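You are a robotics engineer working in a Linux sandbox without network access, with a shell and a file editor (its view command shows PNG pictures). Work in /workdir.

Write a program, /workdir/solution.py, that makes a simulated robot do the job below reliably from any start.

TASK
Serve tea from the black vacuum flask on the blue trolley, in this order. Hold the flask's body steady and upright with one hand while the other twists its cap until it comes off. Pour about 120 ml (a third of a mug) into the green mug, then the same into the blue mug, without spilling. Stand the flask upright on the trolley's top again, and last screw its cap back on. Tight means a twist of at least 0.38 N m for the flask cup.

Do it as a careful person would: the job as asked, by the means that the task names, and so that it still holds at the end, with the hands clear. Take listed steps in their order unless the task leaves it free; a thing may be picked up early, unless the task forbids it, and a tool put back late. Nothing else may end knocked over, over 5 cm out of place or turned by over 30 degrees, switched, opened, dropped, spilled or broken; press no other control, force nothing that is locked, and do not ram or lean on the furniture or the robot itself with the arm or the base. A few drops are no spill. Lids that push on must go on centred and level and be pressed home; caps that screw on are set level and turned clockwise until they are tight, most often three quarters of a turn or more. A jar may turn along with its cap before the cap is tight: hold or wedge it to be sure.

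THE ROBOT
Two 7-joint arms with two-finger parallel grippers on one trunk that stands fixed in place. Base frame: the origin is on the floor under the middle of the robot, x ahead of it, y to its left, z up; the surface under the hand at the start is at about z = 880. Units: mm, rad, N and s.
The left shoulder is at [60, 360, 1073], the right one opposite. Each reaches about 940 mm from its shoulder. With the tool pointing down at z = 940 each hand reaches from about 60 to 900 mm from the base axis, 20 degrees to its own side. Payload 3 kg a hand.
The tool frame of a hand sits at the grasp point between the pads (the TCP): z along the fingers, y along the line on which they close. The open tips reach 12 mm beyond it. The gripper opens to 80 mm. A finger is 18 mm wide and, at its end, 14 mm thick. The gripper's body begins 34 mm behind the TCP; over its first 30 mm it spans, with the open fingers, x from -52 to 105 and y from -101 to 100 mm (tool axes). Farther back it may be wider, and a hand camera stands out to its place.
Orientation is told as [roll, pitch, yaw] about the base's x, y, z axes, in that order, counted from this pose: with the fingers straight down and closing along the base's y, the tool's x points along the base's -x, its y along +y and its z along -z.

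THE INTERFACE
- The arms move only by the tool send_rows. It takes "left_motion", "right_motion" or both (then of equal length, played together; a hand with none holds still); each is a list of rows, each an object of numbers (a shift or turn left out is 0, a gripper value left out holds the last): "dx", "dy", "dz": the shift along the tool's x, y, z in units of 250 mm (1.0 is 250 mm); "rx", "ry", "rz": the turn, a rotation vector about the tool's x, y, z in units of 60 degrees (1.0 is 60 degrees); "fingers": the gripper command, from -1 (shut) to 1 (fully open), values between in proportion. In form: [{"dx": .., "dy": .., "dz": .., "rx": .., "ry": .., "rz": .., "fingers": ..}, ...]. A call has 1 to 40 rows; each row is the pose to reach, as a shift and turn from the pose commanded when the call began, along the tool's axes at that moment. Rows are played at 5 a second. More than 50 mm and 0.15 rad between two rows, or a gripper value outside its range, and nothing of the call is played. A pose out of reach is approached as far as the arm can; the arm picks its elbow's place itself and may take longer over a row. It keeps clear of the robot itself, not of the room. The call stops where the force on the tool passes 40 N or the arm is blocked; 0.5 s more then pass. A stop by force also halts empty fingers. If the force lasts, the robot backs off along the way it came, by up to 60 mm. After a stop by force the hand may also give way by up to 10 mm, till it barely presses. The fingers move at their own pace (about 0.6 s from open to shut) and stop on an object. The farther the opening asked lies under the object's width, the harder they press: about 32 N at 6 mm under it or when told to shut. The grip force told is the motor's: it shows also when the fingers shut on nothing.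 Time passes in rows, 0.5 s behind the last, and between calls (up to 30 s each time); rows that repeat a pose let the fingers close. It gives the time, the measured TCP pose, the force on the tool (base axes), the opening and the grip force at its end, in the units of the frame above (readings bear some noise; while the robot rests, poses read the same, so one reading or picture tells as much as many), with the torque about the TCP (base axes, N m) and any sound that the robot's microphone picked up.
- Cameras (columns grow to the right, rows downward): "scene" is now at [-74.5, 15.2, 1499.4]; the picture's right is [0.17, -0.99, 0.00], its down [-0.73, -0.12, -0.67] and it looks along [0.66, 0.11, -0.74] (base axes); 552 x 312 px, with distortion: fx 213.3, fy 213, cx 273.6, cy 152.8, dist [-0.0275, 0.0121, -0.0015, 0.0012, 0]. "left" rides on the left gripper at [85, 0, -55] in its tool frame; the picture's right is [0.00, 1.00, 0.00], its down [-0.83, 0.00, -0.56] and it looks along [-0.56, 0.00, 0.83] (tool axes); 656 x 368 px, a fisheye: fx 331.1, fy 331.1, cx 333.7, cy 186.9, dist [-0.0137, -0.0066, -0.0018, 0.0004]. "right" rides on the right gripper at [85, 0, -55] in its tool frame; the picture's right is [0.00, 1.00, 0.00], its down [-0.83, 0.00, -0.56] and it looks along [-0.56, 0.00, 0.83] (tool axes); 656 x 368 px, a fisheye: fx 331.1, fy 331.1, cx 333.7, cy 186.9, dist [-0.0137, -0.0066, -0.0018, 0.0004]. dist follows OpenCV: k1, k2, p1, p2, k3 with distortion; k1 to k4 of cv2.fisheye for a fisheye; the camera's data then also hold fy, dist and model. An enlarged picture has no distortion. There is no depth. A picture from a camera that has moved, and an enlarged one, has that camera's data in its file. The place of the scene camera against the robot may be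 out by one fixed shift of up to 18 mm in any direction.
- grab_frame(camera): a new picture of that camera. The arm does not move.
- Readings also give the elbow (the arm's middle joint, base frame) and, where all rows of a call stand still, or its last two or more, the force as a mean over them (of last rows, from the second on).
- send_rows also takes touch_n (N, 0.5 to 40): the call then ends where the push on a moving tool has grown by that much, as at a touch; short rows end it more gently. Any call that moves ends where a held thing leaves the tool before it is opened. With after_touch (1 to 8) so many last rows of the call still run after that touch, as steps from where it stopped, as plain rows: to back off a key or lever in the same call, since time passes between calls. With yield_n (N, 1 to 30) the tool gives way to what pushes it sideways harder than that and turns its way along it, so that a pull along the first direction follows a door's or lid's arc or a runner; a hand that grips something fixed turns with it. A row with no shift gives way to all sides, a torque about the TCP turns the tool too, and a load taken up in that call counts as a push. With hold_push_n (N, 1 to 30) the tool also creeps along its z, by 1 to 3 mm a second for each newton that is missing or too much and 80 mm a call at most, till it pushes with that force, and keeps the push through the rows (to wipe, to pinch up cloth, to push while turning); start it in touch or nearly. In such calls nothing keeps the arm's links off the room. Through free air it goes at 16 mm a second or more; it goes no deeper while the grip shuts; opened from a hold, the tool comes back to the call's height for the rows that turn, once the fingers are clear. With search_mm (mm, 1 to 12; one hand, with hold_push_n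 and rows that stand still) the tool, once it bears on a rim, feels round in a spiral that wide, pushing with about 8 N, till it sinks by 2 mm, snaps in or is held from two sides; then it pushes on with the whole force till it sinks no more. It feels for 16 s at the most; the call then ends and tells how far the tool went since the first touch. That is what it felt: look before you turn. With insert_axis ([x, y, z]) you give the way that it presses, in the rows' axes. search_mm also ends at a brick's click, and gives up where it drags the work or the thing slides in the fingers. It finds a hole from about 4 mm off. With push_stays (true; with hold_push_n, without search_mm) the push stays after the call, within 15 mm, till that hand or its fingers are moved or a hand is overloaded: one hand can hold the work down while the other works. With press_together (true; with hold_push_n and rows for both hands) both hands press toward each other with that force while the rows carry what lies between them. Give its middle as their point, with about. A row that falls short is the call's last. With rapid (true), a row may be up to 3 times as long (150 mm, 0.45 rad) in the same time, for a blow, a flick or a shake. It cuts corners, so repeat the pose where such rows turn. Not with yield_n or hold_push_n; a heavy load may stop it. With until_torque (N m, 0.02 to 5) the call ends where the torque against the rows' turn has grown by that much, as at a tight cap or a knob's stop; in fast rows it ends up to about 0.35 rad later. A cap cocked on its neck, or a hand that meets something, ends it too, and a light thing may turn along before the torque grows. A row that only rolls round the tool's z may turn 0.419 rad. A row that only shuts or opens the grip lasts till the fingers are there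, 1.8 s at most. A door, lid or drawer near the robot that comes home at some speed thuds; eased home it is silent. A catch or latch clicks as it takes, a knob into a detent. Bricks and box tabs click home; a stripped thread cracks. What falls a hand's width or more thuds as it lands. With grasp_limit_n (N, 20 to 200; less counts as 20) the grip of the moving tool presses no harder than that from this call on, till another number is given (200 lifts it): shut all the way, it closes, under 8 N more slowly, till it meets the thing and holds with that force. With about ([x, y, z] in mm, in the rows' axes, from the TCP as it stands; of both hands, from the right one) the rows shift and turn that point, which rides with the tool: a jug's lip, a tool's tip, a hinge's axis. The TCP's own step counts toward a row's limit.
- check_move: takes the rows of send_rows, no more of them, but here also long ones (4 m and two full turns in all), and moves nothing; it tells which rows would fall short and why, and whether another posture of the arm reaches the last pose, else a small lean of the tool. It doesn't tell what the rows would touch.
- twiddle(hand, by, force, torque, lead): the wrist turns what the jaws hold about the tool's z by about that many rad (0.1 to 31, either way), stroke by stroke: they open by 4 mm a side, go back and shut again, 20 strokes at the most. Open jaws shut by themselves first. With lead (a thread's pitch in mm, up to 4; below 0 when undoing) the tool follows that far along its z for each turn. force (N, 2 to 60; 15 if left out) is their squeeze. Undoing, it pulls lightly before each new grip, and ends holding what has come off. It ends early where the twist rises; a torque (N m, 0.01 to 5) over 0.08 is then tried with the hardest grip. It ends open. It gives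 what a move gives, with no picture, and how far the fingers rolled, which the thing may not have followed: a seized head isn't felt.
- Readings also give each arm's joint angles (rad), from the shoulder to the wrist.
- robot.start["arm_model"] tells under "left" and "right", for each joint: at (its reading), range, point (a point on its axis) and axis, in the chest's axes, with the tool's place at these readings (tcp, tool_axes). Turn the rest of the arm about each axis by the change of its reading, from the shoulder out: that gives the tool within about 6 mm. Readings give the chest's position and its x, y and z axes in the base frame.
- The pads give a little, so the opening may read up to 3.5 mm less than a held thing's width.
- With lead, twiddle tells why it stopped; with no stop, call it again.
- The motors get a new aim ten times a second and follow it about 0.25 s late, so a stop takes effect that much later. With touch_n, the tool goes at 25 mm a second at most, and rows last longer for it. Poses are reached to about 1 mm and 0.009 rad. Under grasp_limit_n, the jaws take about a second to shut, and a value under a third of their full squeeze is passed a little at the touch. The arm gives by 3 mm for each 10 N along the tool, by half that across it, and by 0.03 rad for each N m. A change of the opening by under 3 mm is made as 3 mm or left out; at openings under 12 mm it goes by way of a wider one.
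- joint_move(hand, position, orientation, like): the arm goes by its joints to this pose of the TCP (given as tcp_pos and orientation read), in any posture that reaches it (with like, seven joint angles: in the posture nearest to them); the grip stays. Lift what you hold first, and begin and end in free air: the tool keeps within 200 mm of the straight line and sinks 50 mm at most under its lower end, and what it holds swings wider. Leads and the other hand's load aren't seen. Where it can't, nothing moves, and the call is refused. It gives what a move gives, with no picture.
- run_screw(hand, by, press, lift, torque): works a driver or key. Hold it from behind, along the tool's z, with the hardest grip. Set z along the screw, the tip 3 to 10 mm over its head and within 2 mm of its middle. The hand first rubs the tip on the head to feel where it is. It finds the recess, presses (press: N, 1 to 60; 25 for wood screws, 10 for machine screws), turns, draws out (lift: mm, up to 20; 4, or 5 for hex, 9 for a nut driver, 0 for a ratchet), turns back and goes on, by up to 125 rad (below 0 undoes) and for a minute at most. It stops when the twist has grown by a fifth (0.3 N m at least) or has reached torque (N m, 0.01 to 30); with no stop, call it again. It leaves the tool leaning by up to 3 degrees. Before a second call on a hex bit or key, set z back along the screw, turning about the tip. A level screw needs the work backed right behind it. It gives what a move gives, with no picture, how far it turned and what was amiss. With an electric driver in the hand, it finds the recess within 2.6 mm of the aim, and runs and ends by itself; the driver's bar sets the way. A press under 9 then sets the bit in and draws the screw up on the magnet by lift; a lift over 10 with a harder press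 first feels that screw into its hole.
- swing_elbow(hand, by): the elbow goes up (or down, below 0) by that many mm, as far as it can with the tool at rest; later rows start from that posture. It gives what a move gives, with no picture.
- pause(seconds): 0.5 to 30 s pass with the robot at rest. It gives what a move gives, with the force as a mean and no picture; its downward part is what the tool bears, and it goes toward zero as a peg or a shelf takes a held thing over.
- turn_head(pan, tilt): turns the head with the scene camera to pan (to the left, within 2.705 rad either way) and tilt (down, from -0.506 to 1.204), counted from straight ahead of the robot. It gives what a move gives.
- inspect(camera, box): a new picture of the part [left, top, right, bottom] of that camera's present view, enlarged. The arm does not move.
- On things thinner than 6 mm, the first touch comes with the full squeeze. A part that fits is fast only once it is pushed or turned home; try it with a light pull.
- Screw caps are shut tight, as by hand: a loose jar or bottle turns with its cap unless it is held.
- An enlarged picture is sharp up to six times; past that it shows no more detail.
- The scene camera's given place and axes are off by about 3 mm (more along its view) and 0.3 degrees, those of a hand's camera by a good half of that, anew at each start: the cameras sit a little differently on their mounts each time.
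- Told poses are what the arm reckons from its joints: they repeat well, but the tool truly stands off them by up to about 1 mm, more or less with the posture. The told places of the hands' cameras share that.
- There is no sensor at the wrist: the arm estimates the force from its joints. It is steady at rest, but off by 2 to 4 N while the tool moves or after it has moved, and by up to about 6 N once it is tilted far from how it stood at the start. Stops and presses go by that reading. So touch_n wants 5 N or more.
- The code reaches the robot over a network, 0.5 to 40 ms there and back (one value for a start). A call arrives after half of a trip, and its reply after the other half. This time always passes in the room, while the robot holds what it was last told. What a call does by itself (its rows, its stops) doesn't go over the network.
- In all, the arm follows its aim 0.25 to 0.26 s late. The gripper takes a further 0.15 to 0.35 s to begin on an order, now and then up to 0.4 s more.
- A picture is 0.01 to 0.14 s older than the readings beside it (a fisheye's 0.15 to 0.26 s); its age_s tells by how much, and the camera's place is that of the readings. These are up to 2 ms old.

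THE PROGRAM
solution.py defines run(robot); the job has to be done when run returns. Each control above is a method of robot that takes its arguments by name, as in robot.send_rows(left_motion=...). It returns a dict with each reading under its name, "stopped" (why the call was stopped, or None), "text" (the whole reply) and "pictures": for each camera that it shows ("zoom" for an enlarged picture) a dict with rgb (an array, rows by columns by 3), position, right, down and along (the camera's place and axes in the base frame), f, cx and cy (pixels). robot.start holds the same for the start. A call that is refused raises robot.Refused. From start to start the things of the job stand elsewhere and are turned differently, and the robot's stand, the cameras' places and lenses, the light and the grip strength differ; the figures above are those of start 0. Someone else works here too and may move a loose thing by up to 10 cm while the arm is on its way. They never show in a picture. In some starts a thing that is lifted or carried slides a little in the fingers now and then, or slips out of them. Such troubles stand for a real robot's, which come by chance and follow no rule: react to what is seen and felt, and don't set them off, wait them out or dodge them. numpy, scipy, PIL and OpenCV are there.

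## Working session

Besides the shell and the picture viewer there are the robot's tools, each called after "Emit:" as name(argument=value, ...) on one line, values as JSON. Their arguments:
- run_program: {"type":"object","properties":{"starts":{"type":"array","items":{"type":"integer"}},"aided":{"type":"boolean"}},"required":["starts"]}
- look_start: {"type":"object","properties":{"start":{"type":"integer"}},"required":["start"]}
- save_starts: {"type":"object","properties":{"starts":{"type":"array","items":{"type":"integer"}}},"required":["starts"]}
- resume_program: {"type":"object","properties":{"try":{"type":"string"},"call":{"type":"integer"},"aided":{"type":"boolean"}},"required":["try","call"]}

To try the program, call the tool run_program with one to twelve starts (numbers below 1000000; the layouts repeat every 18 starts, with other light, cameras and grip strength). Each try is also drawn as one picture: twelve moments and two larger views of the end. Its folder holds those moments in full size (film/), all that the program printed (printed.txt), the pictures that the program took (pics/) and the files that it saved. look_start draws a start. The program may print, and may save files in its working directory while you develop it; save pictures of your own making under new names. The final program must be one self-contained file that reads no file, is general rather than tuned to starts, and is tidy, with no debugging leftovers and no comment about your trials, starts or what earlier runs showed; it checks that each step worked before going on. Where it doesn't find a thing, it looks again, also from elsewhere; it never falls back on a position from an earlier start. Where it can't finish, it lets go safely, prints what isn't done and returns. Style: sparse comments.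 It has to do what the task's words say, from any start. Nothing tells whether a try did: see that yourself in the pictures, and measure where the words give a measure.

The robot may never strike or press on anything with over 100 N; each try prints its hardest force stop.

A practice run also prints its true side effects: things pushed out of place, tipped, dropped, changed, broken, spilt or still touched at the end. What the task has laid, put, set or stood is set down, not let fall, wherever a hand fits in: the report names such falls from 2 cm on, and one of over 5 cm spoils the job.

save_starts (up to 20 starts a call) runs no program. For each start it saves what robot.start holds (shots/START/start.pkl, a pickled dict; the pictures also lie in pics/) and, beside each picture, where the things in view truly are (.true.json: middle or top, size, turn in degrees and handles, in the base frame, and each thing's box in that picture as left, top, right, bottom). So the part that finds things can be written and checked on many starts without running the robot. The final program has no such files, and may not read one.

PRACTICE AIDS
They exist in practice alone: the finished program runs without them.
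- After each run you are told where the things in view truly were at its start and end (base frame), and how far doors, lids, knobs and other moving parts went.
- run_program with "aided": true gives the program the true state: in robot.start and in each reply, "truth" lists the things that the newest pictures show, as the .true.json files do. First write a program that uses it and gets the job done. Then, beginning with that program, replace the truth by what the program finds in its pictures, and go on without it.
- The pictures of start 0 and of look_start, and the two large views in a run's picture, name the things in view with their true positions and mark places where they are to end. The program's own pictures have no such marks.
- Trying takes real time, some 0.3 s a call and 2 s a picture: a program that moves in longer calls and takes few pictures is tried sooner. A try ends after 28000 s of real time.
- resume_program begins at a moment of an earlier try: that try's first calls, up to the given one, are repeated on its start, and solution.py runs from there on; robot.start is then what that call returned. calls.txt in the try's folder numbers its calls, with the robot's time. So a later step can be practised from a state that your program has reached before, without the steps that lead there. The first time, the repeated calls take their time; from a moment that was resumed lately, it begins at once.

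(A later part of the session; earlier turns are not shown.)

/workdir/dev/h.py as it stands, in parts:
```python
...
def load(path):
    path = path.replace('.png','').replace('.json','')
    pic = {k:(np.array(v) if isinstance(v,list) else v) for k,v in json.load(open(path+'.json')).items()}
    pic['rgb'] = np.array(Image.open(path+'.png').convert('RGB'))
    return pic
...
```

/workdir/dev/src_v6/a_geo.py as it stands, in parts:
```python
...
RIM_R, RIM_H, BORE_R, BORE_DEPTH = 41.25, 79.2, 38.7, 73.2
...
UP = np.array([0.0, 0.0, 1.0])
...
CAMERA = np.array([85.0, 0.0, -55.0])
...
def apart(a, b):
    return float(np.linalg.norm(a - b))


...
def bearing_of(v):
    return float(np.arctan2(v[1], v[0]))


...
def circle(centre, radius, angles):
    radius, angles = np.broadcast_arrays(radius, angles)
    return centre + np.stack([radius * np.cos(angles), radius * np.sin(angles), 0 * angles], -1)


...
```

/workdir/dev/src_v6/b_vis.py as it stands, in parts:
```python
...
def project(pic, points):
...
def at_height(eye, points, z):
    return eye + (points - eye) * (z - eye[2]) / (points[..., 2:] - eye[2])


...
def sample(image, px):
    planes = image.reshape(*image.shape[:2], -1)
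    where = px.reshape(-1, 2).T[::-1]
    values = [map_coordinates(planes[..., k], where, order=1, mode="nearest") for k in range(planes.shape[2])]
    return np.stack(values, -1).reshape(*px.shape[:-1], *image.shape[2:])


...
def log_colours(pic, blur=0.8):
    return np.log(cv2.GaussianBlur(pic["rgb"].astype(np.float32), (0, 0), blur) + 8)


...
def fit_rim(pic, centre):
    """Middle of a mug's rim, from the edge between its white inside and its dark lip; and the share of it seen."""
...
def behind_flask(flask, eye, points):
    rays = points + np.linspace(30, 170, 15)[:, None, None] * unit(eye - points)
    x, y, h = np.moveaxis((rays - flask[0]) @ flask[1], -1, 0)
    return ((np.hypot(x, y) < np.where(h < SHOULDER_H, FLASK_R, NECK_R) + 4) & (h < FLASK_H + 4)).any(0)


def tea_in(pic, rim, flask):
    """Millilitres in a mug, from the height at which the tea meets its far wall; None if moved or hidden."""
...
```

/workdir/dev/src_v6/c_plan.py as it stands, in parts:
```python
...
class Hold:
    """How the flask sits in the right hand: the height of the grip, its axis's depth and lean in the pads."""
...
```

```bash
cd /workdir; cat dev/t72.py; echo ------; cat dev/t73.py; cat dev/sheet.py; ls runs/037_start125; ls runs/037_start125/pics | wc -l; head -5 runs/037_start125/calls.txt
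```

```text
from h import *
out = []
for s in range(112, 118):
    d = f'/workdir/runs/031_start{s}/pics'
    groups, cur = [], []
    for f in sorted(f for f in os.listdir(d) if f.endswith('.png')):
        if f.endswith('_left.png'): groups.append(cur); cur = []
        elif f.endswith('_zoom.png'): cur.append(f)
    groups.append(cur)
    out += [f'{d}/{g[-1]}' for g in groups if len(g) > 8]
print(' '.join(out))
------
from h import *
from multiprocessing import Pool
far = (np.array([0., 0, -5000]), np.eye(3))
def halfway(pic, rim):
    """Level from where plain (not log) brightness is half way between tea and wall: not shifted by blur."""
    eye = pic['position']; angles = bearing_of(rim - eye) + np.linspace(-0.6, 0.6, 41)
    depths = np.arange(75, 15, -0.1)
    wall = circle(rim, BORE_R, angles) - depths[:, None, None] * UP
    b = np.median(sample(pic['rgb'].astype(np.float32)[..., 2], project(pic, wall)), axis=1)
    k = gaussian_filter1d(b, 12, order=1).argmax()
    w = int(10 * 2.5 * apart(rim, eye) / pic['f'] / 0.5)
    lo, hi = b[max(0, k - w - 10)], b[min(len(b) - 1, k + w + 10)]
    j = max(0, k - w - 10) + np.argmax(b[max(0, k - w - 10):] > (lo + hi) / 2)
    return (BORE_DEPTH - depths[j]) * ML_PER_MM
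def shrunk(pic, k):
    p = dict(pic); h, w = pic['rgb'].shape[:2]
    p['rgb'] = cv2.GaussianBlur(cv2.resize(pic['rgb'], (w // k, h // k), interpolation=cv2.INTER_AREA), (0, 0), 0.6)
    sx, sy = (w // k) / w, (h // k) / h
    p['fy'] = pic.get('fy', pic['f']) * sy; p['f'] = pic['f'] * sx; p['cx'] = (pic['cx'] + .5) * sx - .5; p['cy'] = (pic['cy'] + .5) * sy - .5
    return p
def one(a):
    run, s = a
    d = f'/workdir/runs/{run}_start{s}/pics'
    fs = sorted(f for f in os.listdir(d) if f.endswith('.png'))
    groups, cur = [], []
    for f in fs:
        if f.endswith('_left.png'): groups.append(cur); cur = []
        elif f.endswith('_zoom.png'): cur.append(f)
    groups.append(cur)
    pours = [g for g in groups if len(g) > 8]
    centre = true_of(s)[0]; rows = []
    look = [f for f in fs if f > pours[-1][-1] and f.endswith('_left.png')]
    for c, g, line in zip(COLOURS, pours, open(f'{d}/../printed.txt').read().split('\n')):
        z0, z = load(f'{d}/{g[0]}'), load(f'{d}/{g[-1]}')
        mid = z0['position'] + z0['along'] * 300 + z0['right'] * 300 * (z0['rgb'].shape[1] / 2 - z0['cx']) / z0['f'] + z0['down'] * 300 * (z0['rgb'].shape[0] / 2 - z0['cy']) / z0['f']
        rim = at_height(z0['position'], mid, 883 + 77); rim[2] = 883 + RIM_H
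        for _ in range(2): rim, share = fit_rim(z0, rim)
        near_log, near_lin = tea_in(z, rim, far), halfway(z, rim)
        small = shrunk(z, 6); small_log = tea_in(small, rim, far)
        logs, lins, odd = [], [], []
        for f in look:
            pic = load(f'{d}/{f}')
            r = mugs_in(pic, np.r_[centre, 883 + RIM_H], 310).get(c)
            if r is None: continue
            r2, sh = fit_rim(pic, r); v = tea_in(pic, r2, far)
            if v is None or sh < 0.7: continue
            slope = np.degrees(np.arcsin(unit(pic['position'] - r)[2]))
            if 30 < v < 250: logs.append(v); lins.append(halfway(pic, r2))
            else: odd.append((f, round(v), round(slope)))
        rows.append((s, c, float(line.split()[-2]), near_log, near_lin, small_log, np.mean(logs) if logs else np.nan, np.mean(lins) if lins else np.nan, odd))
    return rows
jobs = [('030', s) for s in range(100, 112)] + [('031', s) for s in range(112, 118)]
rows = sum(Pool(6).map(one, jobs), [])
print('start mug printed | close log, close halfway, close shrunk log | far log, far halfway')
for r in rows: print(r[0], r[1].ljust(5), *[('%5.0f' % v if v is not None else ' None') for v in r[2:8]], r[8])
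A = np.array([[np.nan if v is None else v for v in r[2:8]] for r in rows], float)
print('median', np.nanmedian(A, 0), 'min', np.nanmin(A, 0), 'max', np.nanmax(A, 0))
import sys, glob
from PIL import Image, ImageDraw
out, cols, w = sys.argv[1], int(sys.argv[2]), int(sys.argv[3])
fs = sys.argv[4:]
ims = [Image.open(f).convert('RGB') for f in fs]
ims = [i.resize((w, int(i.height*w/i.width)), Image.LANCZOS) for i in ims]
h = max(i.height for i in ims)
W = Image.new('RGB', (w*cols, h*((len(ims)+cols-1)//cols)))
for k,(i,f) in enumerate(zip(ims,fs)):
    ImageDraw.Draw(i).text((3,3), '/'.join(f.split('/')[-3:]).replace('pics/','').replace('.png',''), fill=(255,255,0))
    W.paste(i, ((k%cols)*w, (k//cols)*h))
W.save(out)
calls.txt
film
film.png
pics
printed.txt
solution.py
458
1 1.4 s turn_head
2 2.5 s pause
3 2.5 s grab_frame
4 3.9 s send_rows
5 7.2 s send_rows
```

```bash
cd /workdir; cat dev/src/b_vis.py
```

```text
# Pictures

def project(pic, points):
    d = points - pic["position"]
    x, y, z = d @ pic["right"], d @ pic["down"], d @ pic["along"]
    if pic.get("model") == "fisheye":
        r = np.hypot(x, y) + 1e-9
        angle = np.arctan2(r, z)
        s = angle * np.polyval([*pic["dist"][::-1], 1], angle * angle) / r
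        u, v = x * s, y * s
    else:
        u, v = x / np.maximum(z, 1e-3), y / np.maximum(z, 1e-3)
        if pic.get("model") == "radial":
            k1, k2, p1, p2, k3 = pic["dist"]
            r2 = u * u + v * v
            g = np.polyval([k3, k2, k1, 1], r2)
            u, v = u * g + 2 * p1 * u * v + p2 * (r2 + 2 * u * u), v * g + p1 * (r2 + 2 * v * v) + 2 * p2 * u * v
    return np.stack([pic["cx"] + pic["f"] * u, pic["cy"] + pic.get("fy", pic["f"]) * v], -1)


def at_height(eye, points, z):
    return eye + (points - eye) * (z - eye[2]) / (points[..., 2:] - eye[2])


def inside(pic, px):
    return ((px > 2) & (px < np.array(pic["rgb"].shape[1::-1]) - 3)).all(-1)


def box_round(pic, point, half):
    middle, r = project(pic, point), half * pic["f"] / apart(point, pic["position"])
    size = pic["rgb"].shape[1::-1]
    return [int(v) for v in np.clip([middle - r, middle + r], 0, size).ravel()]


def sample(image, px):
    planes = image.reshape(*image.shape[:2], -1)
    where = px.reshape(-1, 2).T[::-1]
    values = [map_coordinates(planes[..., k], where, order=1, mode="nearest") for k in range(planes.shape[2])]
    return np.stack(values, -1).reshape(*px.shape[:-1], *image.shape[2:])


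def peaks(score, apart_by, most):
    """Flat indices of the highest local maxima of a table."""
    found = np.flatnonzero(score == maximum_filter(score, apart_by))
    return found[np.argsort(-score.flat[found])[:most]]


def log_colours(pic, blur=0.8):
    return np.log(cv2.GaussianBlur(pic["rgb"].astype(np.float32), (0, 0), blur) + 8)


def level_view(pic, centre, half, step):
    """The picture as a map of a level square: its points, their log colours and which of them are in view."""
    side = around(half, step)
    points = (centre + lattice(side, side, [0])).reshape(len(side), len(side), 3)
    px = project(pic, points)
    return points, sample(log_colours(pic), px), inside(pic, px)


def edge_field(pic, blur=0.9):
    """Colour gradients (rows, columns, x|y, colour) with smooth shading taken out."""
    image = np.sqrt(pic["rgb"].astype(np.float32) + 10)
    image = cv2.GaussianBlur(image, (0, 0), blur) - 0.8 * cv2.GaussianBlur(image, (0, 0), 4 * blur)
    return np.stack(np.gradient(image, axis=(0, 1))[::-1], 2)


def edge_strength(pic, field, curves, soft):
    """How clearly, from 0 to 1, an edge of the picture runs along each of the curves (..., points, 3)."""
    px = project(pic, curves)
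    along = unit(np.gradient(px, axis=-2) + 1e-9)
    g = sample(field, px)
    across = np.linalg.norm(g[..., 0, :] * along[..., 1:] - g[..., 1, :] * along[..., :1], axis=-1)
    lengthwise = np.linalg.norm(g[..., 0, :] * along[..., :1] + g[..., 1, :] * along[..., 1:], axis=-1)
    clear = np.maximum(0, across - lengthwise)
    return (clear / (clear + soft) * inside(pic, px)).mean(-1)


def flanks(eye, points, axes, radius, lengths):
    """The two outline edges of cylinders as seen from the eye: (cylinder, side, length, 3)."""
    w = points - eye
    w = w - (w * axes).sum(-1, keepdims=True) * axes
    s = np.minimum(radius / np.linalg.norm(w, axis=-1, keepdims=True), 0.99)
    back, out = -radius * s * unit(w), radius * np.sqrt(1 - s * s) * np.cross(axes, unit(w))
    ends = np.stack([points + back + out, points + back - out], -2)
    return ends[..., None, :] + lengths[:, None] * np.broadcast_to(axes, points.shape)[..., None, None, :]


def far_arcs(eye, centres, radius, spread):
    """Arcs of level circles on the side away from the eye, or with a negative radius on the near side."""
    away = np.arctan2(centres[:, 1] - eye[1], centres[:, 0] - eye[0])
    return circle(centres[:, None], radius, away[:, None] + np.linspace(-spread, spread, 15))


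def mount_shift(pic, tool, opening):
    """How far a hand camera sits from its nominal place, from the edges of the pads in its picture."""
    s = np.linspace(0.12, 0.88, 10)[:, None]
    corner = np.array([11.25, opening / 2 + 7.8, -6.05])
    one = np.stack([corner + s * [0, 0, 16.7], corner + s[::-1] * [-18, 0, 0]])
    edges = np.concatenate([one, one[:, ::-1] * [1, -1, 1]])
    grey = np.sqrt(cv2.GaussianBlur(pic["rgb"].astype(np.float32).mean(2), (0, 0), 1.0) + 5)
    slope = np.dstack(np.gradient(grey)[::-1])
    best = np.zeros(3)
    for span, step in ((7, 0.5), (0.6, 0.1)):
        shifts = best + lattice(*[around(span, step)] * 3)
        px = project(pic, placed(edges - shifts[:, None, None], tool))
        along, g = unit(px[..., -1, :] - px[..., 0, :]), sample(slope, px).mean(-2)
        clear = np.sqrt(np.maximum(g[..., 1] * along[..., 0] - g[..., 0] * along[..., 1], 0))
        k = clear.sum(1).argmax()
        best = shifts[k]
    return best if clear[k].min() > 0.5 else None


def trolley_in(pic, near, half):
    """Middle and turn of the trolley's top, from the blue rim round its mat."""
    points, colours, seen = level_view(pic, near, half, 3.0)
    blue = (np.clip(2 * (colours[..., 2] - colours[..., :2].max(-1)), 0, 1) * seen).astype(np.float32)
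    side = around(384, 3.0)
    cells = lattice(side, side).reshape(len(side), len(side), 2)
    best = 0.3, None
    for turn in np.radians(around(30, 2)):
        out = (np.abs(cells @ spin(UP, turn)[:2, :2]) - MAT_HALF).max(-1)
        rim, mat = np.abs(out - 5) < 5, np.abs(out + 7) < 5
        fit = cv2.filter2D(blue, -1, (rim / rim.sum() - mat / mat.sum()).astype(np.float32), borderType=0)
        if fit.max() > best[0]:
            best = fit.max(), (points.reshape(-1, 3)[fit.argmax(), :2], turn)
    return best[1]


def fit_rim(pic, centre):
    """Middle of a mug's rim, from the edge between its white inside and its dark lip; and the share of it seen."""
    grey = cv2.GaussianBlur(pic["rgb"].astype(np.float32).mean(2), (0, 0), 0.9)
    angles, eye = full_turn(90), pic["position"]
    for span in (7.0, 2.5):
        spokes = circle(centre, RIM_R + around(span, 0.1), angles[:, None])
        px = project(pic, spokes)
        fall = -np.gradient(sample(grey, px), axis=1) * inside(pic, px)
        strong = fall.max(1) > max(0.1, 0.2 * np.percentile(fall.max(1), 75))
        if strong.sum() < 20:
            return centre, 0.0
        edge = spokes[np.arange(len(angles)), fall.argmax(1)][strong]
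        fit = least_squares(lambda c: np.linalg.norm(at_height(eye, edge, c[2]) - c, axis=1) - RIM_R,
                            centre, loss="cauchy", f_scale=span / 8)
        centre = fit.x
    return centre, float((np.abs(fit.fun) < 1.0).sum() / len(angles))


def mugs_in(pic, near, half):
    """The middles of the mugs' rims by colour, at the height of near and within half of it."""
    points, colours, seen = level_view(pic, near, half + 50, 2.0)
    light = colours.min(-1)

    def shifted(radius, angle):
        return np.roll(light, np.round(-radius / 2 * heading(angle)[:2]).astype(int), (0, 1))
    drops = [shifted(36, a) - np.minimum(shifted(43, a), shifted(46, a)) for a in full_turn(24)]
    score = np.clip(drops, -0.2, 0.6).mean(0) * seen
    peaks = (score == maximum_filter(score, 25)) & (score > 0.25)
    found = {}
    for guess in points[peaks][np.argsort(-score[peaks])[:6]]:
        centre, share = fit_rim(pic, guess)
        px = project(pic, circle(centre, np.arange(45, 75, 2.0), full_turn(90)[:, None]))
        r, g, b = np.moveaxis(sample(log_colours(pic), px), -1, 0)
        tints = {"green": ((g - r > 0.3) & (g - b > 0.25)).mean(), "blue": ((g - r > 0.3) & (b - g > 0.3)).mean()}
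        colour = max(tints, key=tints.get)
        if share > 0.5 and abs(centre[2] - near[2]) < 35 and tints[colour] > 0.005:
            found.setdefault(colour, at_height(pic["position"], centre, near[2]))
    return found


def dark_and_grey(pic, points):
    colours = sample(log_colours(pic, 1.5), project(pic, points))
    return ((colours.max(-1) < np.log(150)) & (np.ptp(colours, axis=-1) < 0.3)).mean(-1)


def flask_from_above(pic, feet):
    """Which of the feet the capped flask stands on, by its outline; or None."""
    field, eye = edge_field(pic), pic["position"]
    for _ in range(2):
        feet = feet[dark_and_grey(pic, feet[:, None] + np.linspace(20, 235, 12)[:, None] * UP) > 0.9]
        if not len(feet):
            return None
        sides = edge_strength(pic, field, flanks(eye, feet, UP, FLASK_R - 0.5, np.linspace(15, 235, 20)), 0.1)
        crown = edge_strength(pic, field, far_arcs(eye, feet + (CAPPED_H - 4) * UP, CAP_R - 3, 1.2), 0.1)
        score = (sides.sum(1) + sides.min(1) + 2 * crown) / 5
        best = feet[score.argmax()]
        feet = best + lattice(around(6, 1), around(6, 1), [0])
    return best if score.max() > 0.55 else None


def grey_edges(pic, blur):
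    coloured = maximum_filter(np.ptp(log_colours(pic, 2 * blur), axis=-1), int(8 * blur)) > 0.3
    return edge_field(pic, blur) * ~coloured[..., None, None]


def lying_axes(azimuths):
    return np.array([unit(heading(azimuth) - 0.05 * UP) for azimuth in azimuths])


def lies(axis):
    return np.abs(axis[..., 2]) < 0.5


def cap_outline(eye, middles, axes):
    """The outlines of caps whose axes point to their crowns: (cap, mouth|crown|flank|flank, point, 3)."""
    view, middles, axes = unit(eye - middles)[:, None], middles[:, None], axes[:, None]
    side, facing = unit(np.cross(axes, view)), (axes * view).sum(-1, keepdims=True)
    t, s = np.linspace(-1.4, 1.4, 12)[:, None], np.linspace(0, 1, 12)[:, None]
    spokes = np.sign(facing - 0.01) * np.cos(t) * np.cross(side, axes) + np.sin(t) * side
    rounding = unit(np.abs((spokes * view).sum(-1, keepdims=True)) * axes - np.abs(facing) * spokes)
    wall = [(46 * s - 21) * axes + k * (35.8 - 2.1 * s) * side for k in (1, -1)]
    return middles[:, None] + np.stack([37 * spokes - 31 * axes, 26.3 * axes - 29 * spokes + 4.8 * rounding, *wall], 1)


def fit_cap(pic, field, places, top, axes):
    """The score, middle and axis of the cap whose outline fits best in all its parts."""
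    heights = top + np.where(lies(axes), CAP_R, CAP_H / 2)
    middles = np.c_[np.repeat(places, len(axes), 0), np.tile(heights, len(places))]
    axes = np.tile(axes, (len(places), 1))
    curves = cap_outline(pic["position"], middles, axes)
    lengths = np.linalg.norm(np.diff(project(pic, curves), axis=-2), axis=-1).sum(-1)
    score = np.exp(np.average(np.log(edge_strength(pic, field, curves, 0.04) + 1e-3), 1, lengths))
    return score.max(), middles[score.argmax()], axes[score.argmax()]


def cap_guesses(pic, places, top):
    """The three likeliest of the places for the cap."""
    feet = np.c_[places, np.full(len(places), top)]
    places = places[dark_and_grey(pic, feet[:, None] + rings([(20, 55), (20, 15)], 6)) > 0.9]
    field, axes = grey_edges(pic, 1.4), np.vstack([UP, lying_axes(full_turn(16)[:8])])
    for _ in range(3):
        if len(places):
            middle = fit_cap(pic, field, places, top, axes)[1]
            places = places[np.linalg.norm(places - middle[:2], axis=1) > 40]
            yield middle


def cap_in(pic, guess, top):
    """The cap's middle and axis in an enlarged picture, or None; a dark bore tells its mouth from its crown."""
    blur = 0.6 * pic["f"] / apart(guess, pic["position"])
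    coarse, fine, fits = grey_edges(pic, 2 * blur), grey_edges(pic, blur), []
    for axes in (UP[None], -UP[None], *lying_axes(full_turn(24)).reshape(4, 6, 3)):
        _, middle, axis = fit_cap(pic, coarse, guess[:2] + lattice(*[around(32, 2)] * 2), top, axes)
        axes = lying_axes(bearing_of(axis) + around(0.15, 0.03)) if lies(axis) else axes
        fits.append(fit_cap(pic, fine, middle[:2] + lattice(*[around(3, 0.6)] * 2), top, axes))
    score, middle, axis = max(fits, key=lambda fit: fit[0])
    view = unit(pic["position"] - middle)
    end = axis * np.sign(axis @ view)
    spokes = np.array([spin(end, angle) @ unit(np.cross(end, view)) for angle in full_turn(24)])
    rim, bore = (sample(log_colours(pic), project(pic, middle + 31 * end + r * spokes)).mean() for r in (33, 18))
    return (middle, -end if rim - bore > 0.4 * (end @ view) else end) if score > 0.45 else None


def flask_ahead(pic, guess, span):
    """Foot of the capped flask as a hand beside it sees it, from its edges and the black seam under the cap."""
    field, grey, eye = edge_field(pic), log_colours(pic).mean(-1), pic["position"]
    for step in (max(0.5, span / 70), 0.25):
        feet = guess + lattice(around(span, step), around(span, step), [0])
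        feet = feet[np.linalg.norm((feet - eye)[:, :2], axis=1) > FLASK_R + 50]
        below, seam, above = (sample(grey, project(pic, far_arcs(eye, feet + h * UP, -FLASK_R, 0.9)))
                              for h in (SHOULDER_H - 8, SHOULDER_H - 2, SHOULDER_H + 4))
        dark = np.clip(np.minimum(below, above) - seam, 0, 0.6).mean(1) / 0.6
        feet, dark = feet[dark > 0.4], dark[dark > 0.4]
        if not len(feet):
            return None
        sides = edge_strength(pic, field, flanks(eye, feet, UP, FLASK_R, np.linspace(55, 175, 30)), 0.3)
        score = dark * np.sqrt(sides.prod(1))
        guess, span = feet[score.argmax()], 4.0
    return guess if score.max() > 0.3 else None


def flask_in_hand(pic, tool, play):
    """Where the flask's axis passes the pads and its direction, in the tool frame; or None."""
    depths, leans = np.arange(-4, 26, 0.4), np.arange(-0.56, 0.3, 0.012)
    grid = lattice(depths, leans)
    points, axes = grid[:, :1] * UP, unit(grid[:, 1:] * UP - [1, 0, 0])
    eye = (pic["position"] - tool[0]) @ tool[1]
    edges = flanks(eye, points, axes, FLASK_R, np.linspace(-78, -18, 30))
    sides = edge_strength(pic, edge_field(pic), placed(edges, tool), 0.15)
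    # Each edge fixes a plane through the camera that touches the flask; the true pair meets between the pads.
    normals = unit(np.cross(edges[:, :, 0] - eye, edges[:, :, -1] - eye))
    normals *= np.sign((normals * (points - eye)[:, None]).sum(-1, keepdims=True))
    highest, best = 0.75, None
    for i, j in product(*(peaks(side.reshape(len(depths), -1), 5, 10) for side in sides.T)):
        planes = np.array([normals[i, 0], normals[j, 1]])
        axis = unit(np.cross(*planes))
        point = np.linalg.solve([*planes, [1, 0, 0]], [*(FLASK_R + planes @ eye), 0])
        score = sides[i, 0] + sides[j, 1] - 0.05 * ((point[1] / play) ** 2 + (axis[1] / 0.015) ** 2)
        if score > highest:
            highest, best = score, (point, -np.sign(axis[0]) * axis)
    return best


def flask_slide(pic, flask):
    """How far along its axis the flask lies off its expected place, from its lip and shoulder; or None."""
    shifts, field = lattice(around(3, 1.5), around(3, 1.5), np.arange(-40, 25)), edge_field(pic, 1.5)
    score = sum(edge_strength(pic, field, placed(shifts[:, None] + rings([edge], 24), flask), 0.15)
                for edge in FLASK_EDGES)
    return shifts[score.argmax(), 2] if score.max() > 0.7 else None


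def cap_hangs_low(pic, tool):
    """Whether the far edge of the cap's top shows between the fingers."""
    arcs = circle(np.arange(-4, 16, 0.5)[:, None, None] * UP, CAP_R - 3, np.pi + np.linspace(-0.8, 0.8, 30))
    return edge_strength(pic, edge_field(pic), placed(arcs, tool), 0.15).max() > 0.5


def behind_flask(flask, eye, points):
    rays = points + np.linspace(30, 170, 15)[:, None, None] * unit(eye - points)
    x, y, h = np.moveaxis((rays - flask[0]) @ flask[1], -1, 0)
    return ((np.hypot(x, y) < np.where(h < SHOULDER_H, FLASK_R, NECK_R) + 4) & (h < FLASK_H + 4)).any(0)


def tea_in(pic, rim, flask):
    """Millilitres in a mug, from the height at which the tea meets its far wall; None if moved or hidden."""
    (seen, share), eye = fit_rim(pic, rim), pic["position"]
    angles = bearing_of(rim - eye) + np.linspace(-0.85, 0.85, 45)
    angles = angles[~behind_flask(flask, eye, circle(rim - 44 * UP, BORE_R, angles))]
    if share < 0.35 or apart(seen[:2], rim[:2]) > 6 or len(angles) < 8:
        return None
    depths = np.arange(86, 8, -0.25)
    wall = circle(rim, BORE_R, angles) - depths[:, None, None] * UP
    red, _, blue = np.median(sample(log_colours(pic, 1.0), project(pic, wall)), axis=1).T
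    tint = red - blue - np.percentile(red - blue, 15)
    brown = np.cumsum(np.clip(tint - 0.25, -0.1, 0.1))
    if brown.max() < 0.5:
        return 0.0
    first = max(0, int(brown.argmax()) - 8)
    line = depths[first + gaussian_filter1d(blue, 2, order=1)[first:first + 40].argmax()]
    return max(1.0, float(BORE_DEPTH - line) * ML_PER_MM)
```

```bash
cd /workdir/dev; sed -e "s/^jobs = .*/jobs = [('037', s) for s in range(118, 130)]/" t73.py > t83.py; python3 t83.py; sed -e "s/range(112, 118)/range(118, 130)/; s/031_start/037_start/" t72.py > t84.py; cd ..; python3 dev/sheet.py /tmp/pours37.png 6 300 $(cd dev; python3 t84.py)
```

```text
start mug printed | close log, close halfway, close shrunk log | far log, far halfway
118 green   121   122   123   104   102   117 []
118 blue    124   123   125   102   106   123 []
119 green   124   124   125   119   110   251 []
119 blue    121   121   122   102    89   115 []
120 green   124   123   125   117   105   120 [('430_left.png', 0, 28)]
120 blue    119   117   120   108   110   120 []
121 green   126   127   128   112   113   127 []
121 blue    119   117   117   109   112   121 []
122 green   122   121   122   109    92   118 []
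122 blue    120   120   120   103   109   120 []
123 green   115   116   117   110    99   121 [('371_left.png', 0, 30)]
123 blue    116   116   117   100    97   114 []
124 green   123   123   124   114   110   122 [('444_left.png', 0, 30)]
124 blue    121   121   122   109   113   122 []
125 green   140   140   141   128   131   142 []
125 blue    116   117   118   100   108   118 []
126 green   119   119   120   101    99   116 []
126 blue    120   120   120   100   100   117 []
127 green   129   129   130   110   118   157 []
127 blue    117   119   120    97    80   110 []
128 green   123   123   125   106   108   123 []
128 blue    119   119   120   103   nan   nan []
129 green   116   117   118    92   101   118 [('414_left.png', 0, 29)]
129 blue    120   121   121   102   106   120 []
median [120.5  120.92 121.63 105.04 106.02 120.45] min [115.   116.22 116.69  91.51  79.75 110.41] max [140.   139.74 140.68 127.98 131.12 251.49]
```

View /tmp/pours37.png

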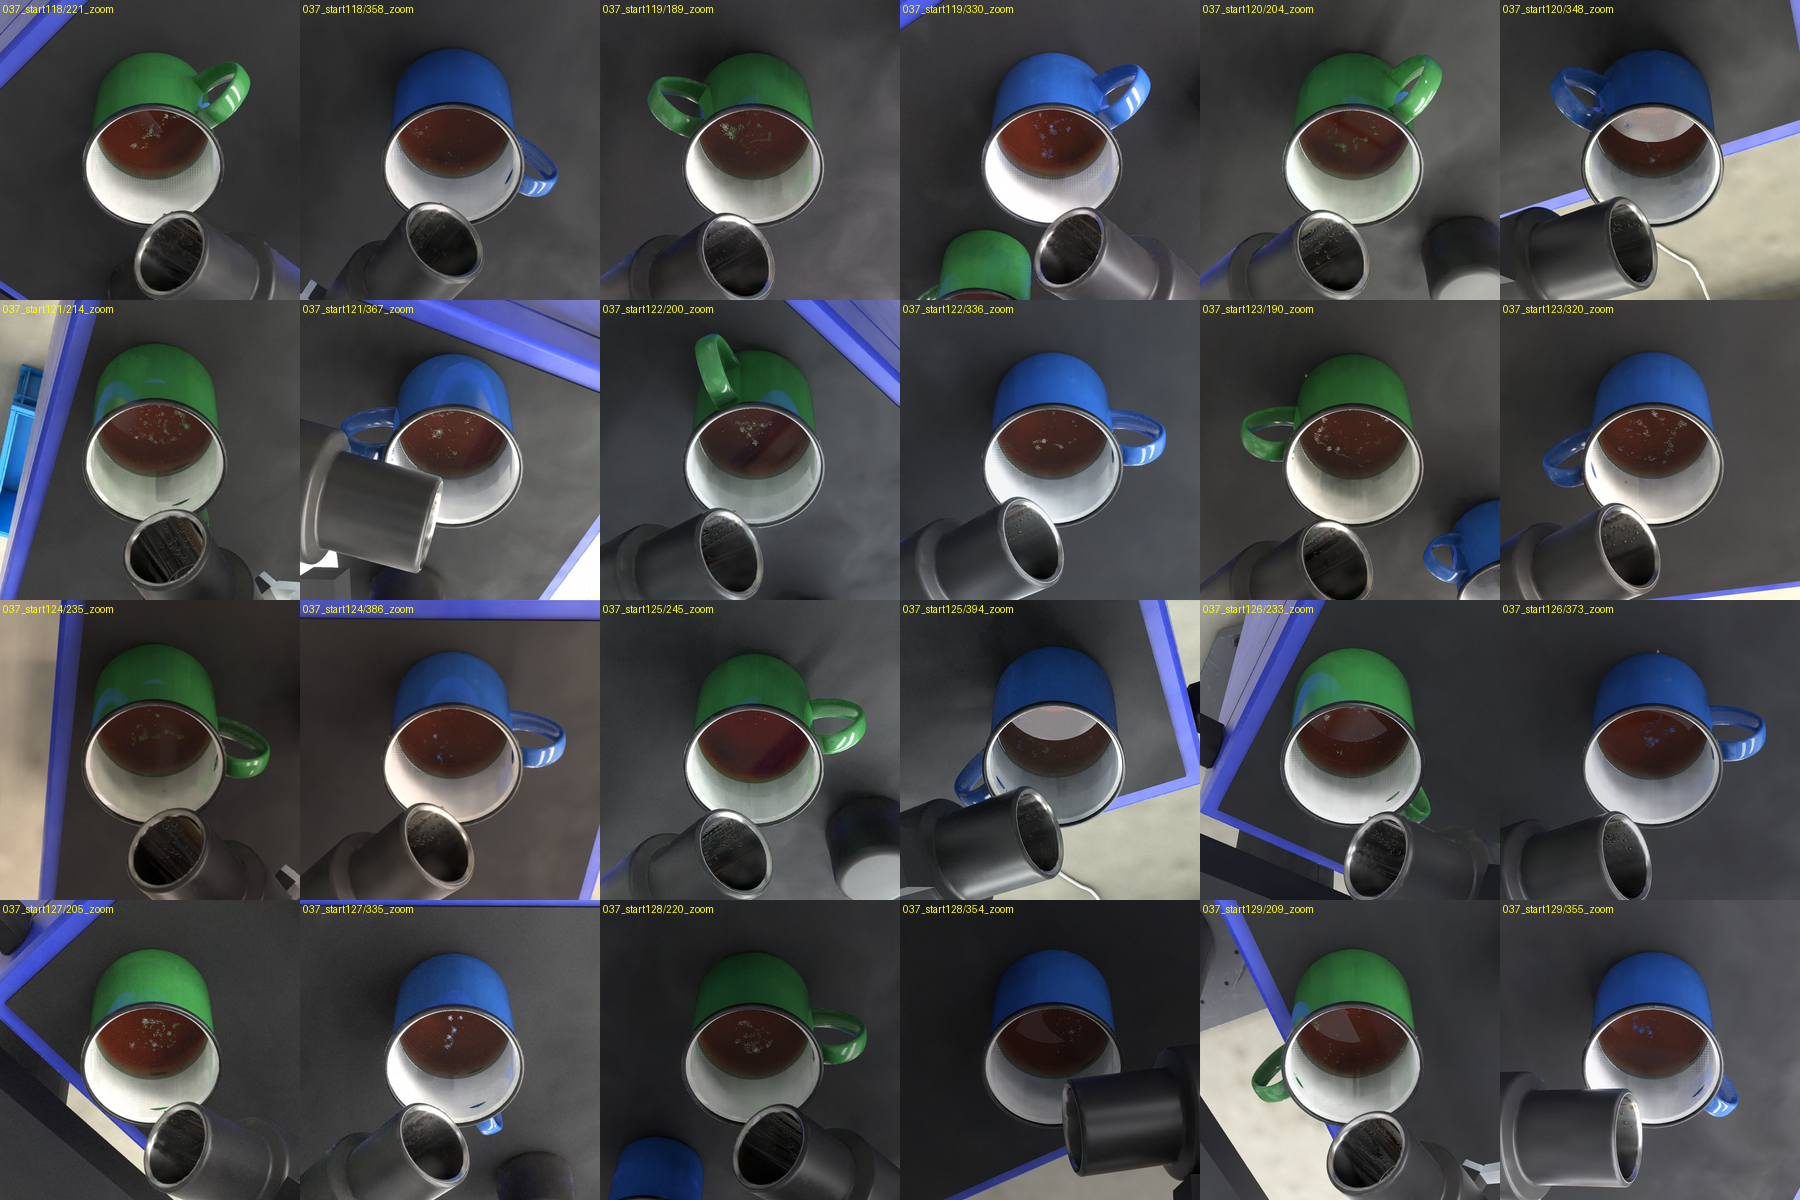

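```bash
cd /workdir/dev; cat > t85.py <<'EOF'
from h import *
run, s, which = sys.argv[1], int(sys.argv[2]), int(sys.argv[3])
far = (np.array([0., 0, -5000]), np.eye(3))
d = f'/workdir/runs/{run}_start{s}/pics'
fs = sorted(f for f in os.listdir(d) if f.endswith('.png'))
groups, cur = [], []
for f in fs:
    if f.endswith('_left.png'): groups.append(cur); cur = []
    else: cur.append(f)
groups.append(cur)
g = [g for g in groups if sum(f.endswith('_zoom.png') for f in g) > 8][which]
calls = [l.split() for l in open(d + '/../calls.txt')]
shots = [c for c in calls if c[3] in ('inspect', 'grab_frame')]
z0 = load(f'{d}/{[f for f in g if "zoom" in f][0]}')
mid = z0['position'] + z0['along'] * 300 + z0['right'] * 300 * (z0['rgb'].shape[1] / 2 - z0['cx']) / z0['f'] + z0['down'] * 300 * (z0['rgb'].shape[0] / 2 - z0['cy']) / z0['f']
rim = at_height(z0['position'], mid, 883 + 77); rim[2] = 883 + RIM_H
for _ in range(2): rim, share = fit_rim(z0, rim)
for f in g:
    p = load(f'{d}/{f}')
    if 'zoom' in f: print(f, p.get('t'), p.get('age_s'), tea_in(p, rim, far))
    else:
        R = np.c_[p['right'], p['down'], p['along']]
        x = R @ np.array([0, -0.8275, -0.5615])
        print(f, '      hand tilt %.1f' % np.degrees(np.arccos(-x[2])))
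EOF
python3 t85.py 037 125 0; cat ../runs/037_start125/pics/245_zoom.json; sed -n 195,262p ../runs/037_start125/calls.txt | tr '\n' '|'
```

```text
123_zoom.png None 0.211 0.0
124_zoom.png None 0.194 0.0
125_right.png       hand tilt 50.0
128_zoom.png None 0.197 0.0
129_right.png       hand tilt 54.7
131_zoom.png None 0.199 0.0
132_right.png       hand tilt 58.6
134_zoom.png None 0.202 0.0
135_right.png       hand tilt 63.1
137_zoom.png None 0.215 0.0
138_right.png       hand tilt 66.5
140_zoom.png None 0.194 0.0
141_right.png       hand tilt 70.7
143_zoom.png None 0.22 0.0
144_right.png       hand tilt 74.8
146_zoom.png None 0.219 0.0
147_right.png       hand tilt 77.7
150_zoom.png None 0.209 0.0
151_right.png       hand tilt 79.3
153_zoom.png None 0.208 0.0
154_right.png       hand tilt 81.4
156_zoom.png None 0.217 0.0
157_right.png       hand tilt 82.5
159_zoom.png None 0.207 0.0
160_right.png       hand tilt 83.2
162_zoom.png None 0.196 0.0
163_right.png       hand tilt 84.2
165_zoom.png None 0.199 0.0
166_right.png       hand tilt 85.1
168_zoom.png None 0.221 0.0
169_right.png       hand tilt 86.2
172_zoom.png None 0.221 0.0
173_right.png       hand tilt 87.4
175_zoom.png None 0.223 0.0
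176_right.png       hand tilt 88.0
178_zoom.png None 0.199 0.0
179_right.png       hand tilt 89.3
181_zoom.png None 0.212 0.0
182_right.png       hand tilt 90.1
184_zoom.png None 0.225 0.0
185_right.png       hand tilt 91.3
187_zoom.png None 0.201 1.0
188_right.png       hand tilt 92.2
190_zoom.png None 0.223 24.466685887045482
192_zoom.png None 0.203 43.28721349246508
195_zoom.png None 0.192 50.34491134449742
197_zoom.png None 0.215 57.40260919652977
199_zoom.png None 0.205 70.34172192525574
201_zoom.png None 0.217 85.63340060465916
203_zoom.png None 0.197 100.92507928406258
205_zoom.png None 0.22 104.45392821007874
207_zoom.png None 0.199 117.39304093880472
211_right.png       hand tilt 83.3
212_zoom.png None 0.207 0.0
213_zoom.png None 0.224 0.0
214_right.png       hand tilt 83.3
216_zoom.png None 0.213 0.0
217_right.png       hand tilt 87.2
219_zoom.png None 0.222 0.0
220_right.png       hand tilt 90.1
222_zoom.png None 0.208 0.0
223_right.png       hand tilt 92.0
225_zoom.png None 0.214 0.0
226_right.png       hand tilt 92.2
228_zoom.png None 0.204 0.0
229_right.png       hand tilt 93.9
231_zoom.png None 0.193 0.0
232_right.png       hand tilt 94.7
234_zoom.png None 0.192 0.0
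235_right.png       hand tilt 95.4
238_zoom.png None 0.225 0.0
239_right.png       hand tilt 96.7
241_zoom.png None 0.224 132.68471961820813
244_right.png       hand tilt 85.7
245_zoom.png None 0.216 139.7424174702405
249_right.png       hand tilt 61.5
251_right.png       hand tilt 54.5
253_right.png       hand tilt 47.5
255_right.png       hand tilt 40.5
257_right.png       hand tilt 33.8
259_right.png       hand tilt 26.9
261_right.png       hand tilt 21.0
{"position": [350.1, 214.1, 1248.7], "right": [0.7658, 0.6431, -0.0029], "down": [0.4229, -0.5002, 0.7557], "along": [0.4845, -0.5799, -0.655], "f": 1165.4, "cx": 343.5, "cy": 697.5, "age_s": 0.216}195 146.8 s grab_frame|196 147.8 s send_rows|197 147.8 s inspect|198 147.8 s grab_frame|199 148.8 s send_rows|200 148.8 s inspect|201 148.9 s grab_frame|202 149.8 s send_rows|203 149.8 s inspect|204 149.9 s grab_frame|205 150.8 s send_rows|206 150.8 s inspect|207 150.9 s grab_frame|208 151.8 s send_rows|209 151.8 s inspect|210 151.9 s grab_frame|211 152.8 s send_rows|212 152.8 s inspect|213 152.9 s grab_frame|214 153.8 s send_rows|215 153.8 s inspect|216 153.9 s grab_frame|217 154.8 s send_rows|218 154.8 s inspect|219 156.0 s send_rows|220 157.5 s pause|221 157.5 s grab_frame|222 157.7 s inspect|223 160.1 s send_rows|224 162.0 s send_rows|225 162.0 s grab_frame|226 163.1 s send_rows|227 163.1 s grab_frame|228 164.2 s send_rows|229 164.2 s grab_frame|230 165.2 s send_rows|231 165.3 s grab_frame|232 166.3 s send_rows|233 166.3 s grab_frame|234 167.4 s send_rows|235 167.4 s grab_frame|236 168.5 s send_rows|237 168.5 s grab_frame|238 169.6 s send_rows|239 170.6 s pause|240 170.6 s grab_frame|241 170.7 s inspect|242 171.5 s grab_frame|243 172.4 s grab_frame|244 173.4 s send_rows|245 173.4 s grab_frame|246 174.5 s send_rows|247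 174.5 s grab_frame|248 175.6 s send_rows|249 175.6 s grab_frame|250 176.6 s send_rows|251 176.6 s grab_frame|252 177.7 s send_rows|253 177.7 s grab_frame|254 178.7 s send_rows|255 178.8 s grab_frame|256 179.8 s send_rows|257 179.8 s grab_frame|258 180.8 s send_rows|259 180.9 s grab_frame|260 181.9 s send_rows|261 181.9 s grab_frame|262 183.0 s send_rows|
```

```bash
cd /workdir; d=runs/037_start125/pics; python3 dev/sheet.py /tmp/p125.png 4 450 $d/124_zoom.png $d/190_zoom.png $d/201_zoom.png $d/207_zoom.png $d/212_zoom.png $d/228_zoom.png $d/241_zoom.png $d/245_zoom.png
cd dev; cat > t86.py <<'EOF'
from h import *
import matplotlib; matplotlib.use('Agg')
EOF
python3 t86.py
```

```text
Traceback (most recent call last):
  File "/workdir/dev/t86.py", line 2, in <module>
    import matplotlib; matplotlib.use('Agg')
    ^^^^^^^^^^^^^^^^^
ModuleNotFoundError: No module named 'matplotlib'
```

View /tmp/p125.png

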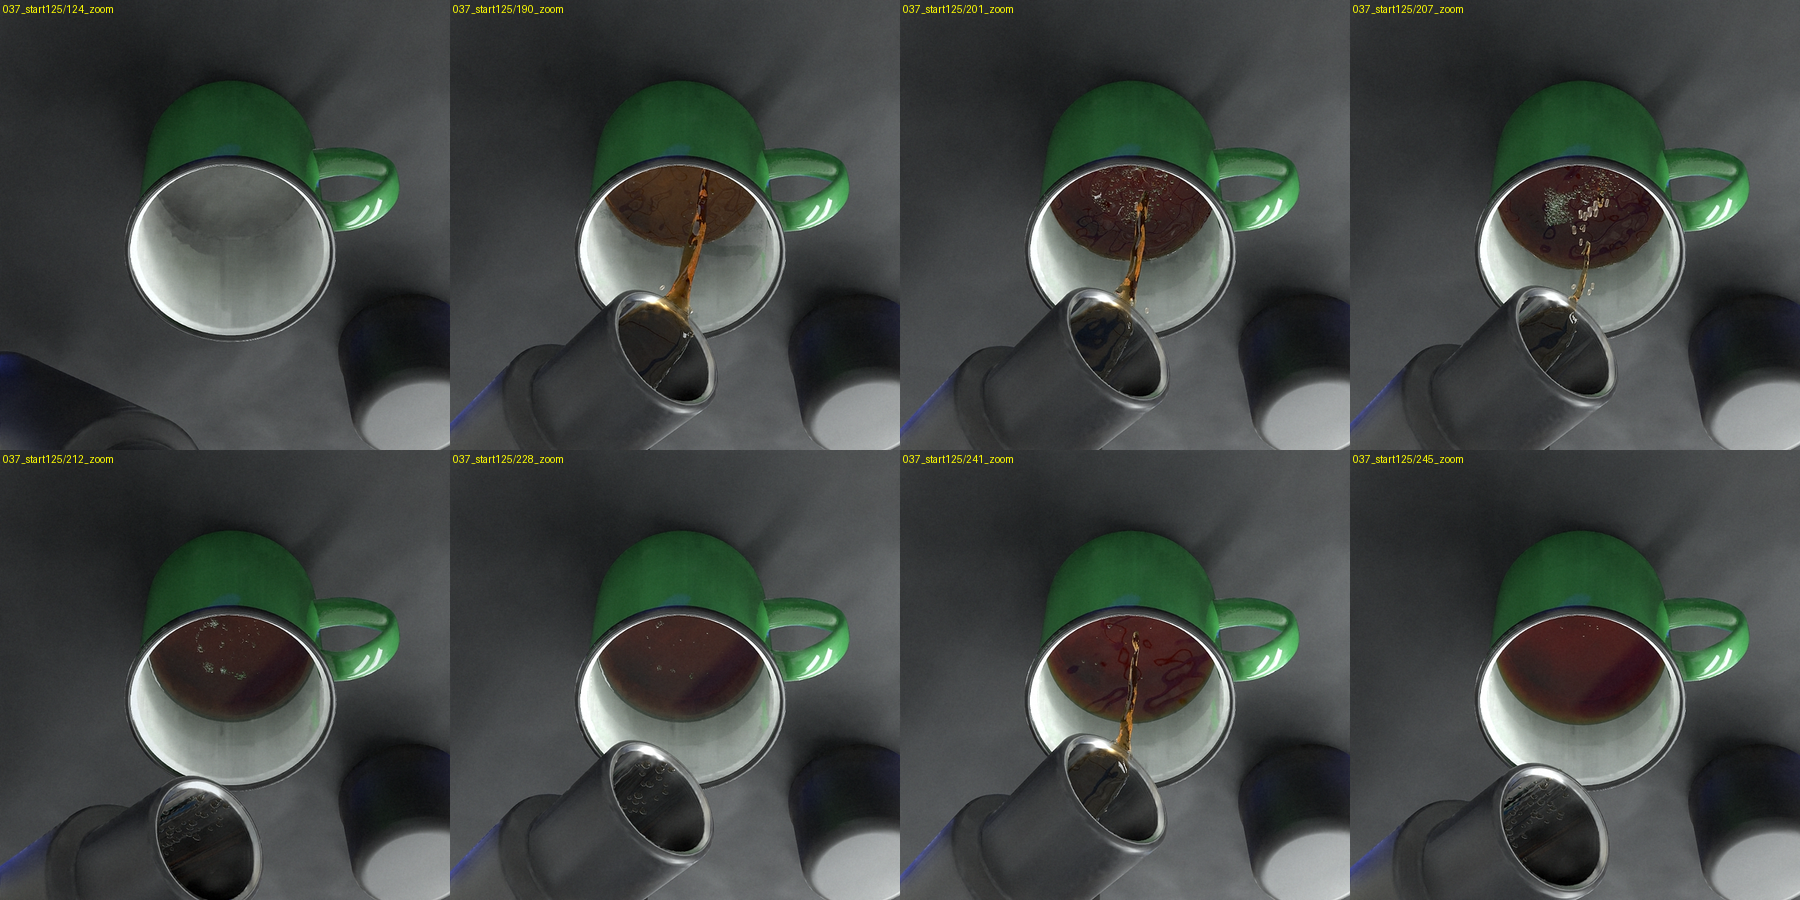

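```bash
cd /workdir/dev; ls ../runs | sed 's/_start.*//' | sort | uniq -c | tr '\n' ' '; cat > t86.py <<'EOF'
from h import *
from multiprocessing import Pool
def flask_from(pic):
    R = np.c_[pic['right'], pic['down'], pic['along']]
    C = np.array([[0, 1, 0], [-0.8275, 0, -0.5615], [-0.5615, 0, 0.8275]])
    tool_R = Rotation.from_matrix(R @ C).as_matrix()
    return Hold().flask((pic['position'] - tool_R @ CAMERA, tool_R))
def one(d):
    d += '/pics'
    if not os.path.isdir(d): return []
    fs = sorted((f for f in os.listdir(d) if f.endswith('.png')), key=lambda f: int(f.split('_')[0]) if f[0].isdigit() else -1)
    groups, cur = [], []
    for f in fs:
        if f.endswith('_left.png'): groups.append(cur); cur = []
        else: cur.append(f)
    groups.append(cur)
    out = []
    for g in groups:
        zs = [f for f in g if f.endswith('_zoom.png')]
        if len(zs) <= 12: continue
        z0 = load(f'{d}/{zs[0]}')
        mid = z0['position'] + z0['along'] * 300 + z0['right'] * 300 * (z0['rgb'].shape[1] / 2 - z0['cx']) / z0['f'] + z0['down'] * 300 * (z0['rgb'].shape[0] / 2 - z0['cy']) / z0['f']
        rim = at_height(z0['position'], mid, 883 + 77); rim[2] = 883 + RIM_H
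        for _ in range(2): rim, share = fit_rim(z0, rim)
        if share < 0.6: continue
        flask, rows = (np.array([0., 0, -5000]), np.eye(3)), []
        for f in g:
            pic = load(f'{d}/{f}')
            if f.endswith('_right.png'): flask = flask_from(pic); continue
            if not f.endswith('_zoom.png') or apart(pic['position'], z0['position']) > 3: continue
            eye = pic['position']
            angles = bearing_of(rim - eye) + np.linspace(-0.85, 0.85, 45)
            angles = angles[~behind_flask(flask, eye, circle(rim - 44 * UP, BORE_R, angles))]
            if len(angles) < 8: continue
            depths = np.arange(86, 8, -0.25)
            wall = circle(rim, BORE_R, angles) - depths[:, None, None] * UP
            rows.append((f, np.median(sample(log_colours(pic, 1.0), project(pic, wall)), axis=1)))
        out.append((d, rim, rows))
    return out
dirs = sorted(d for d in glob.glob('/workdir/runs/0*') if int(d.split('/')[-1][:3]) >= 8)
P = sum(Pool(8).map(one, dirs, 1), [])
pickle.dump(P, open('profiles.pkl', 'wb'))
print(len(P), sum(len(p[2]) for p in P))
EOF
time python3 t86.py
```

```text
      1 002       1 003       1 004       1 005       1 006       1 007       1 008       1 009       1 010      12 011       1 012       1 013       1 014       8 015       1 016       1 017       1 018       4 019       1 020       3 021      12 022       2 023       4 024       2 025      12 026      12 027      12 028      10 029      12 030       6 031       1 032       1 033       1 034      12 035       6 036      12 037 152 4342
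real	0m55.190s
user	1m37.565s
sys	0m10.381s
```

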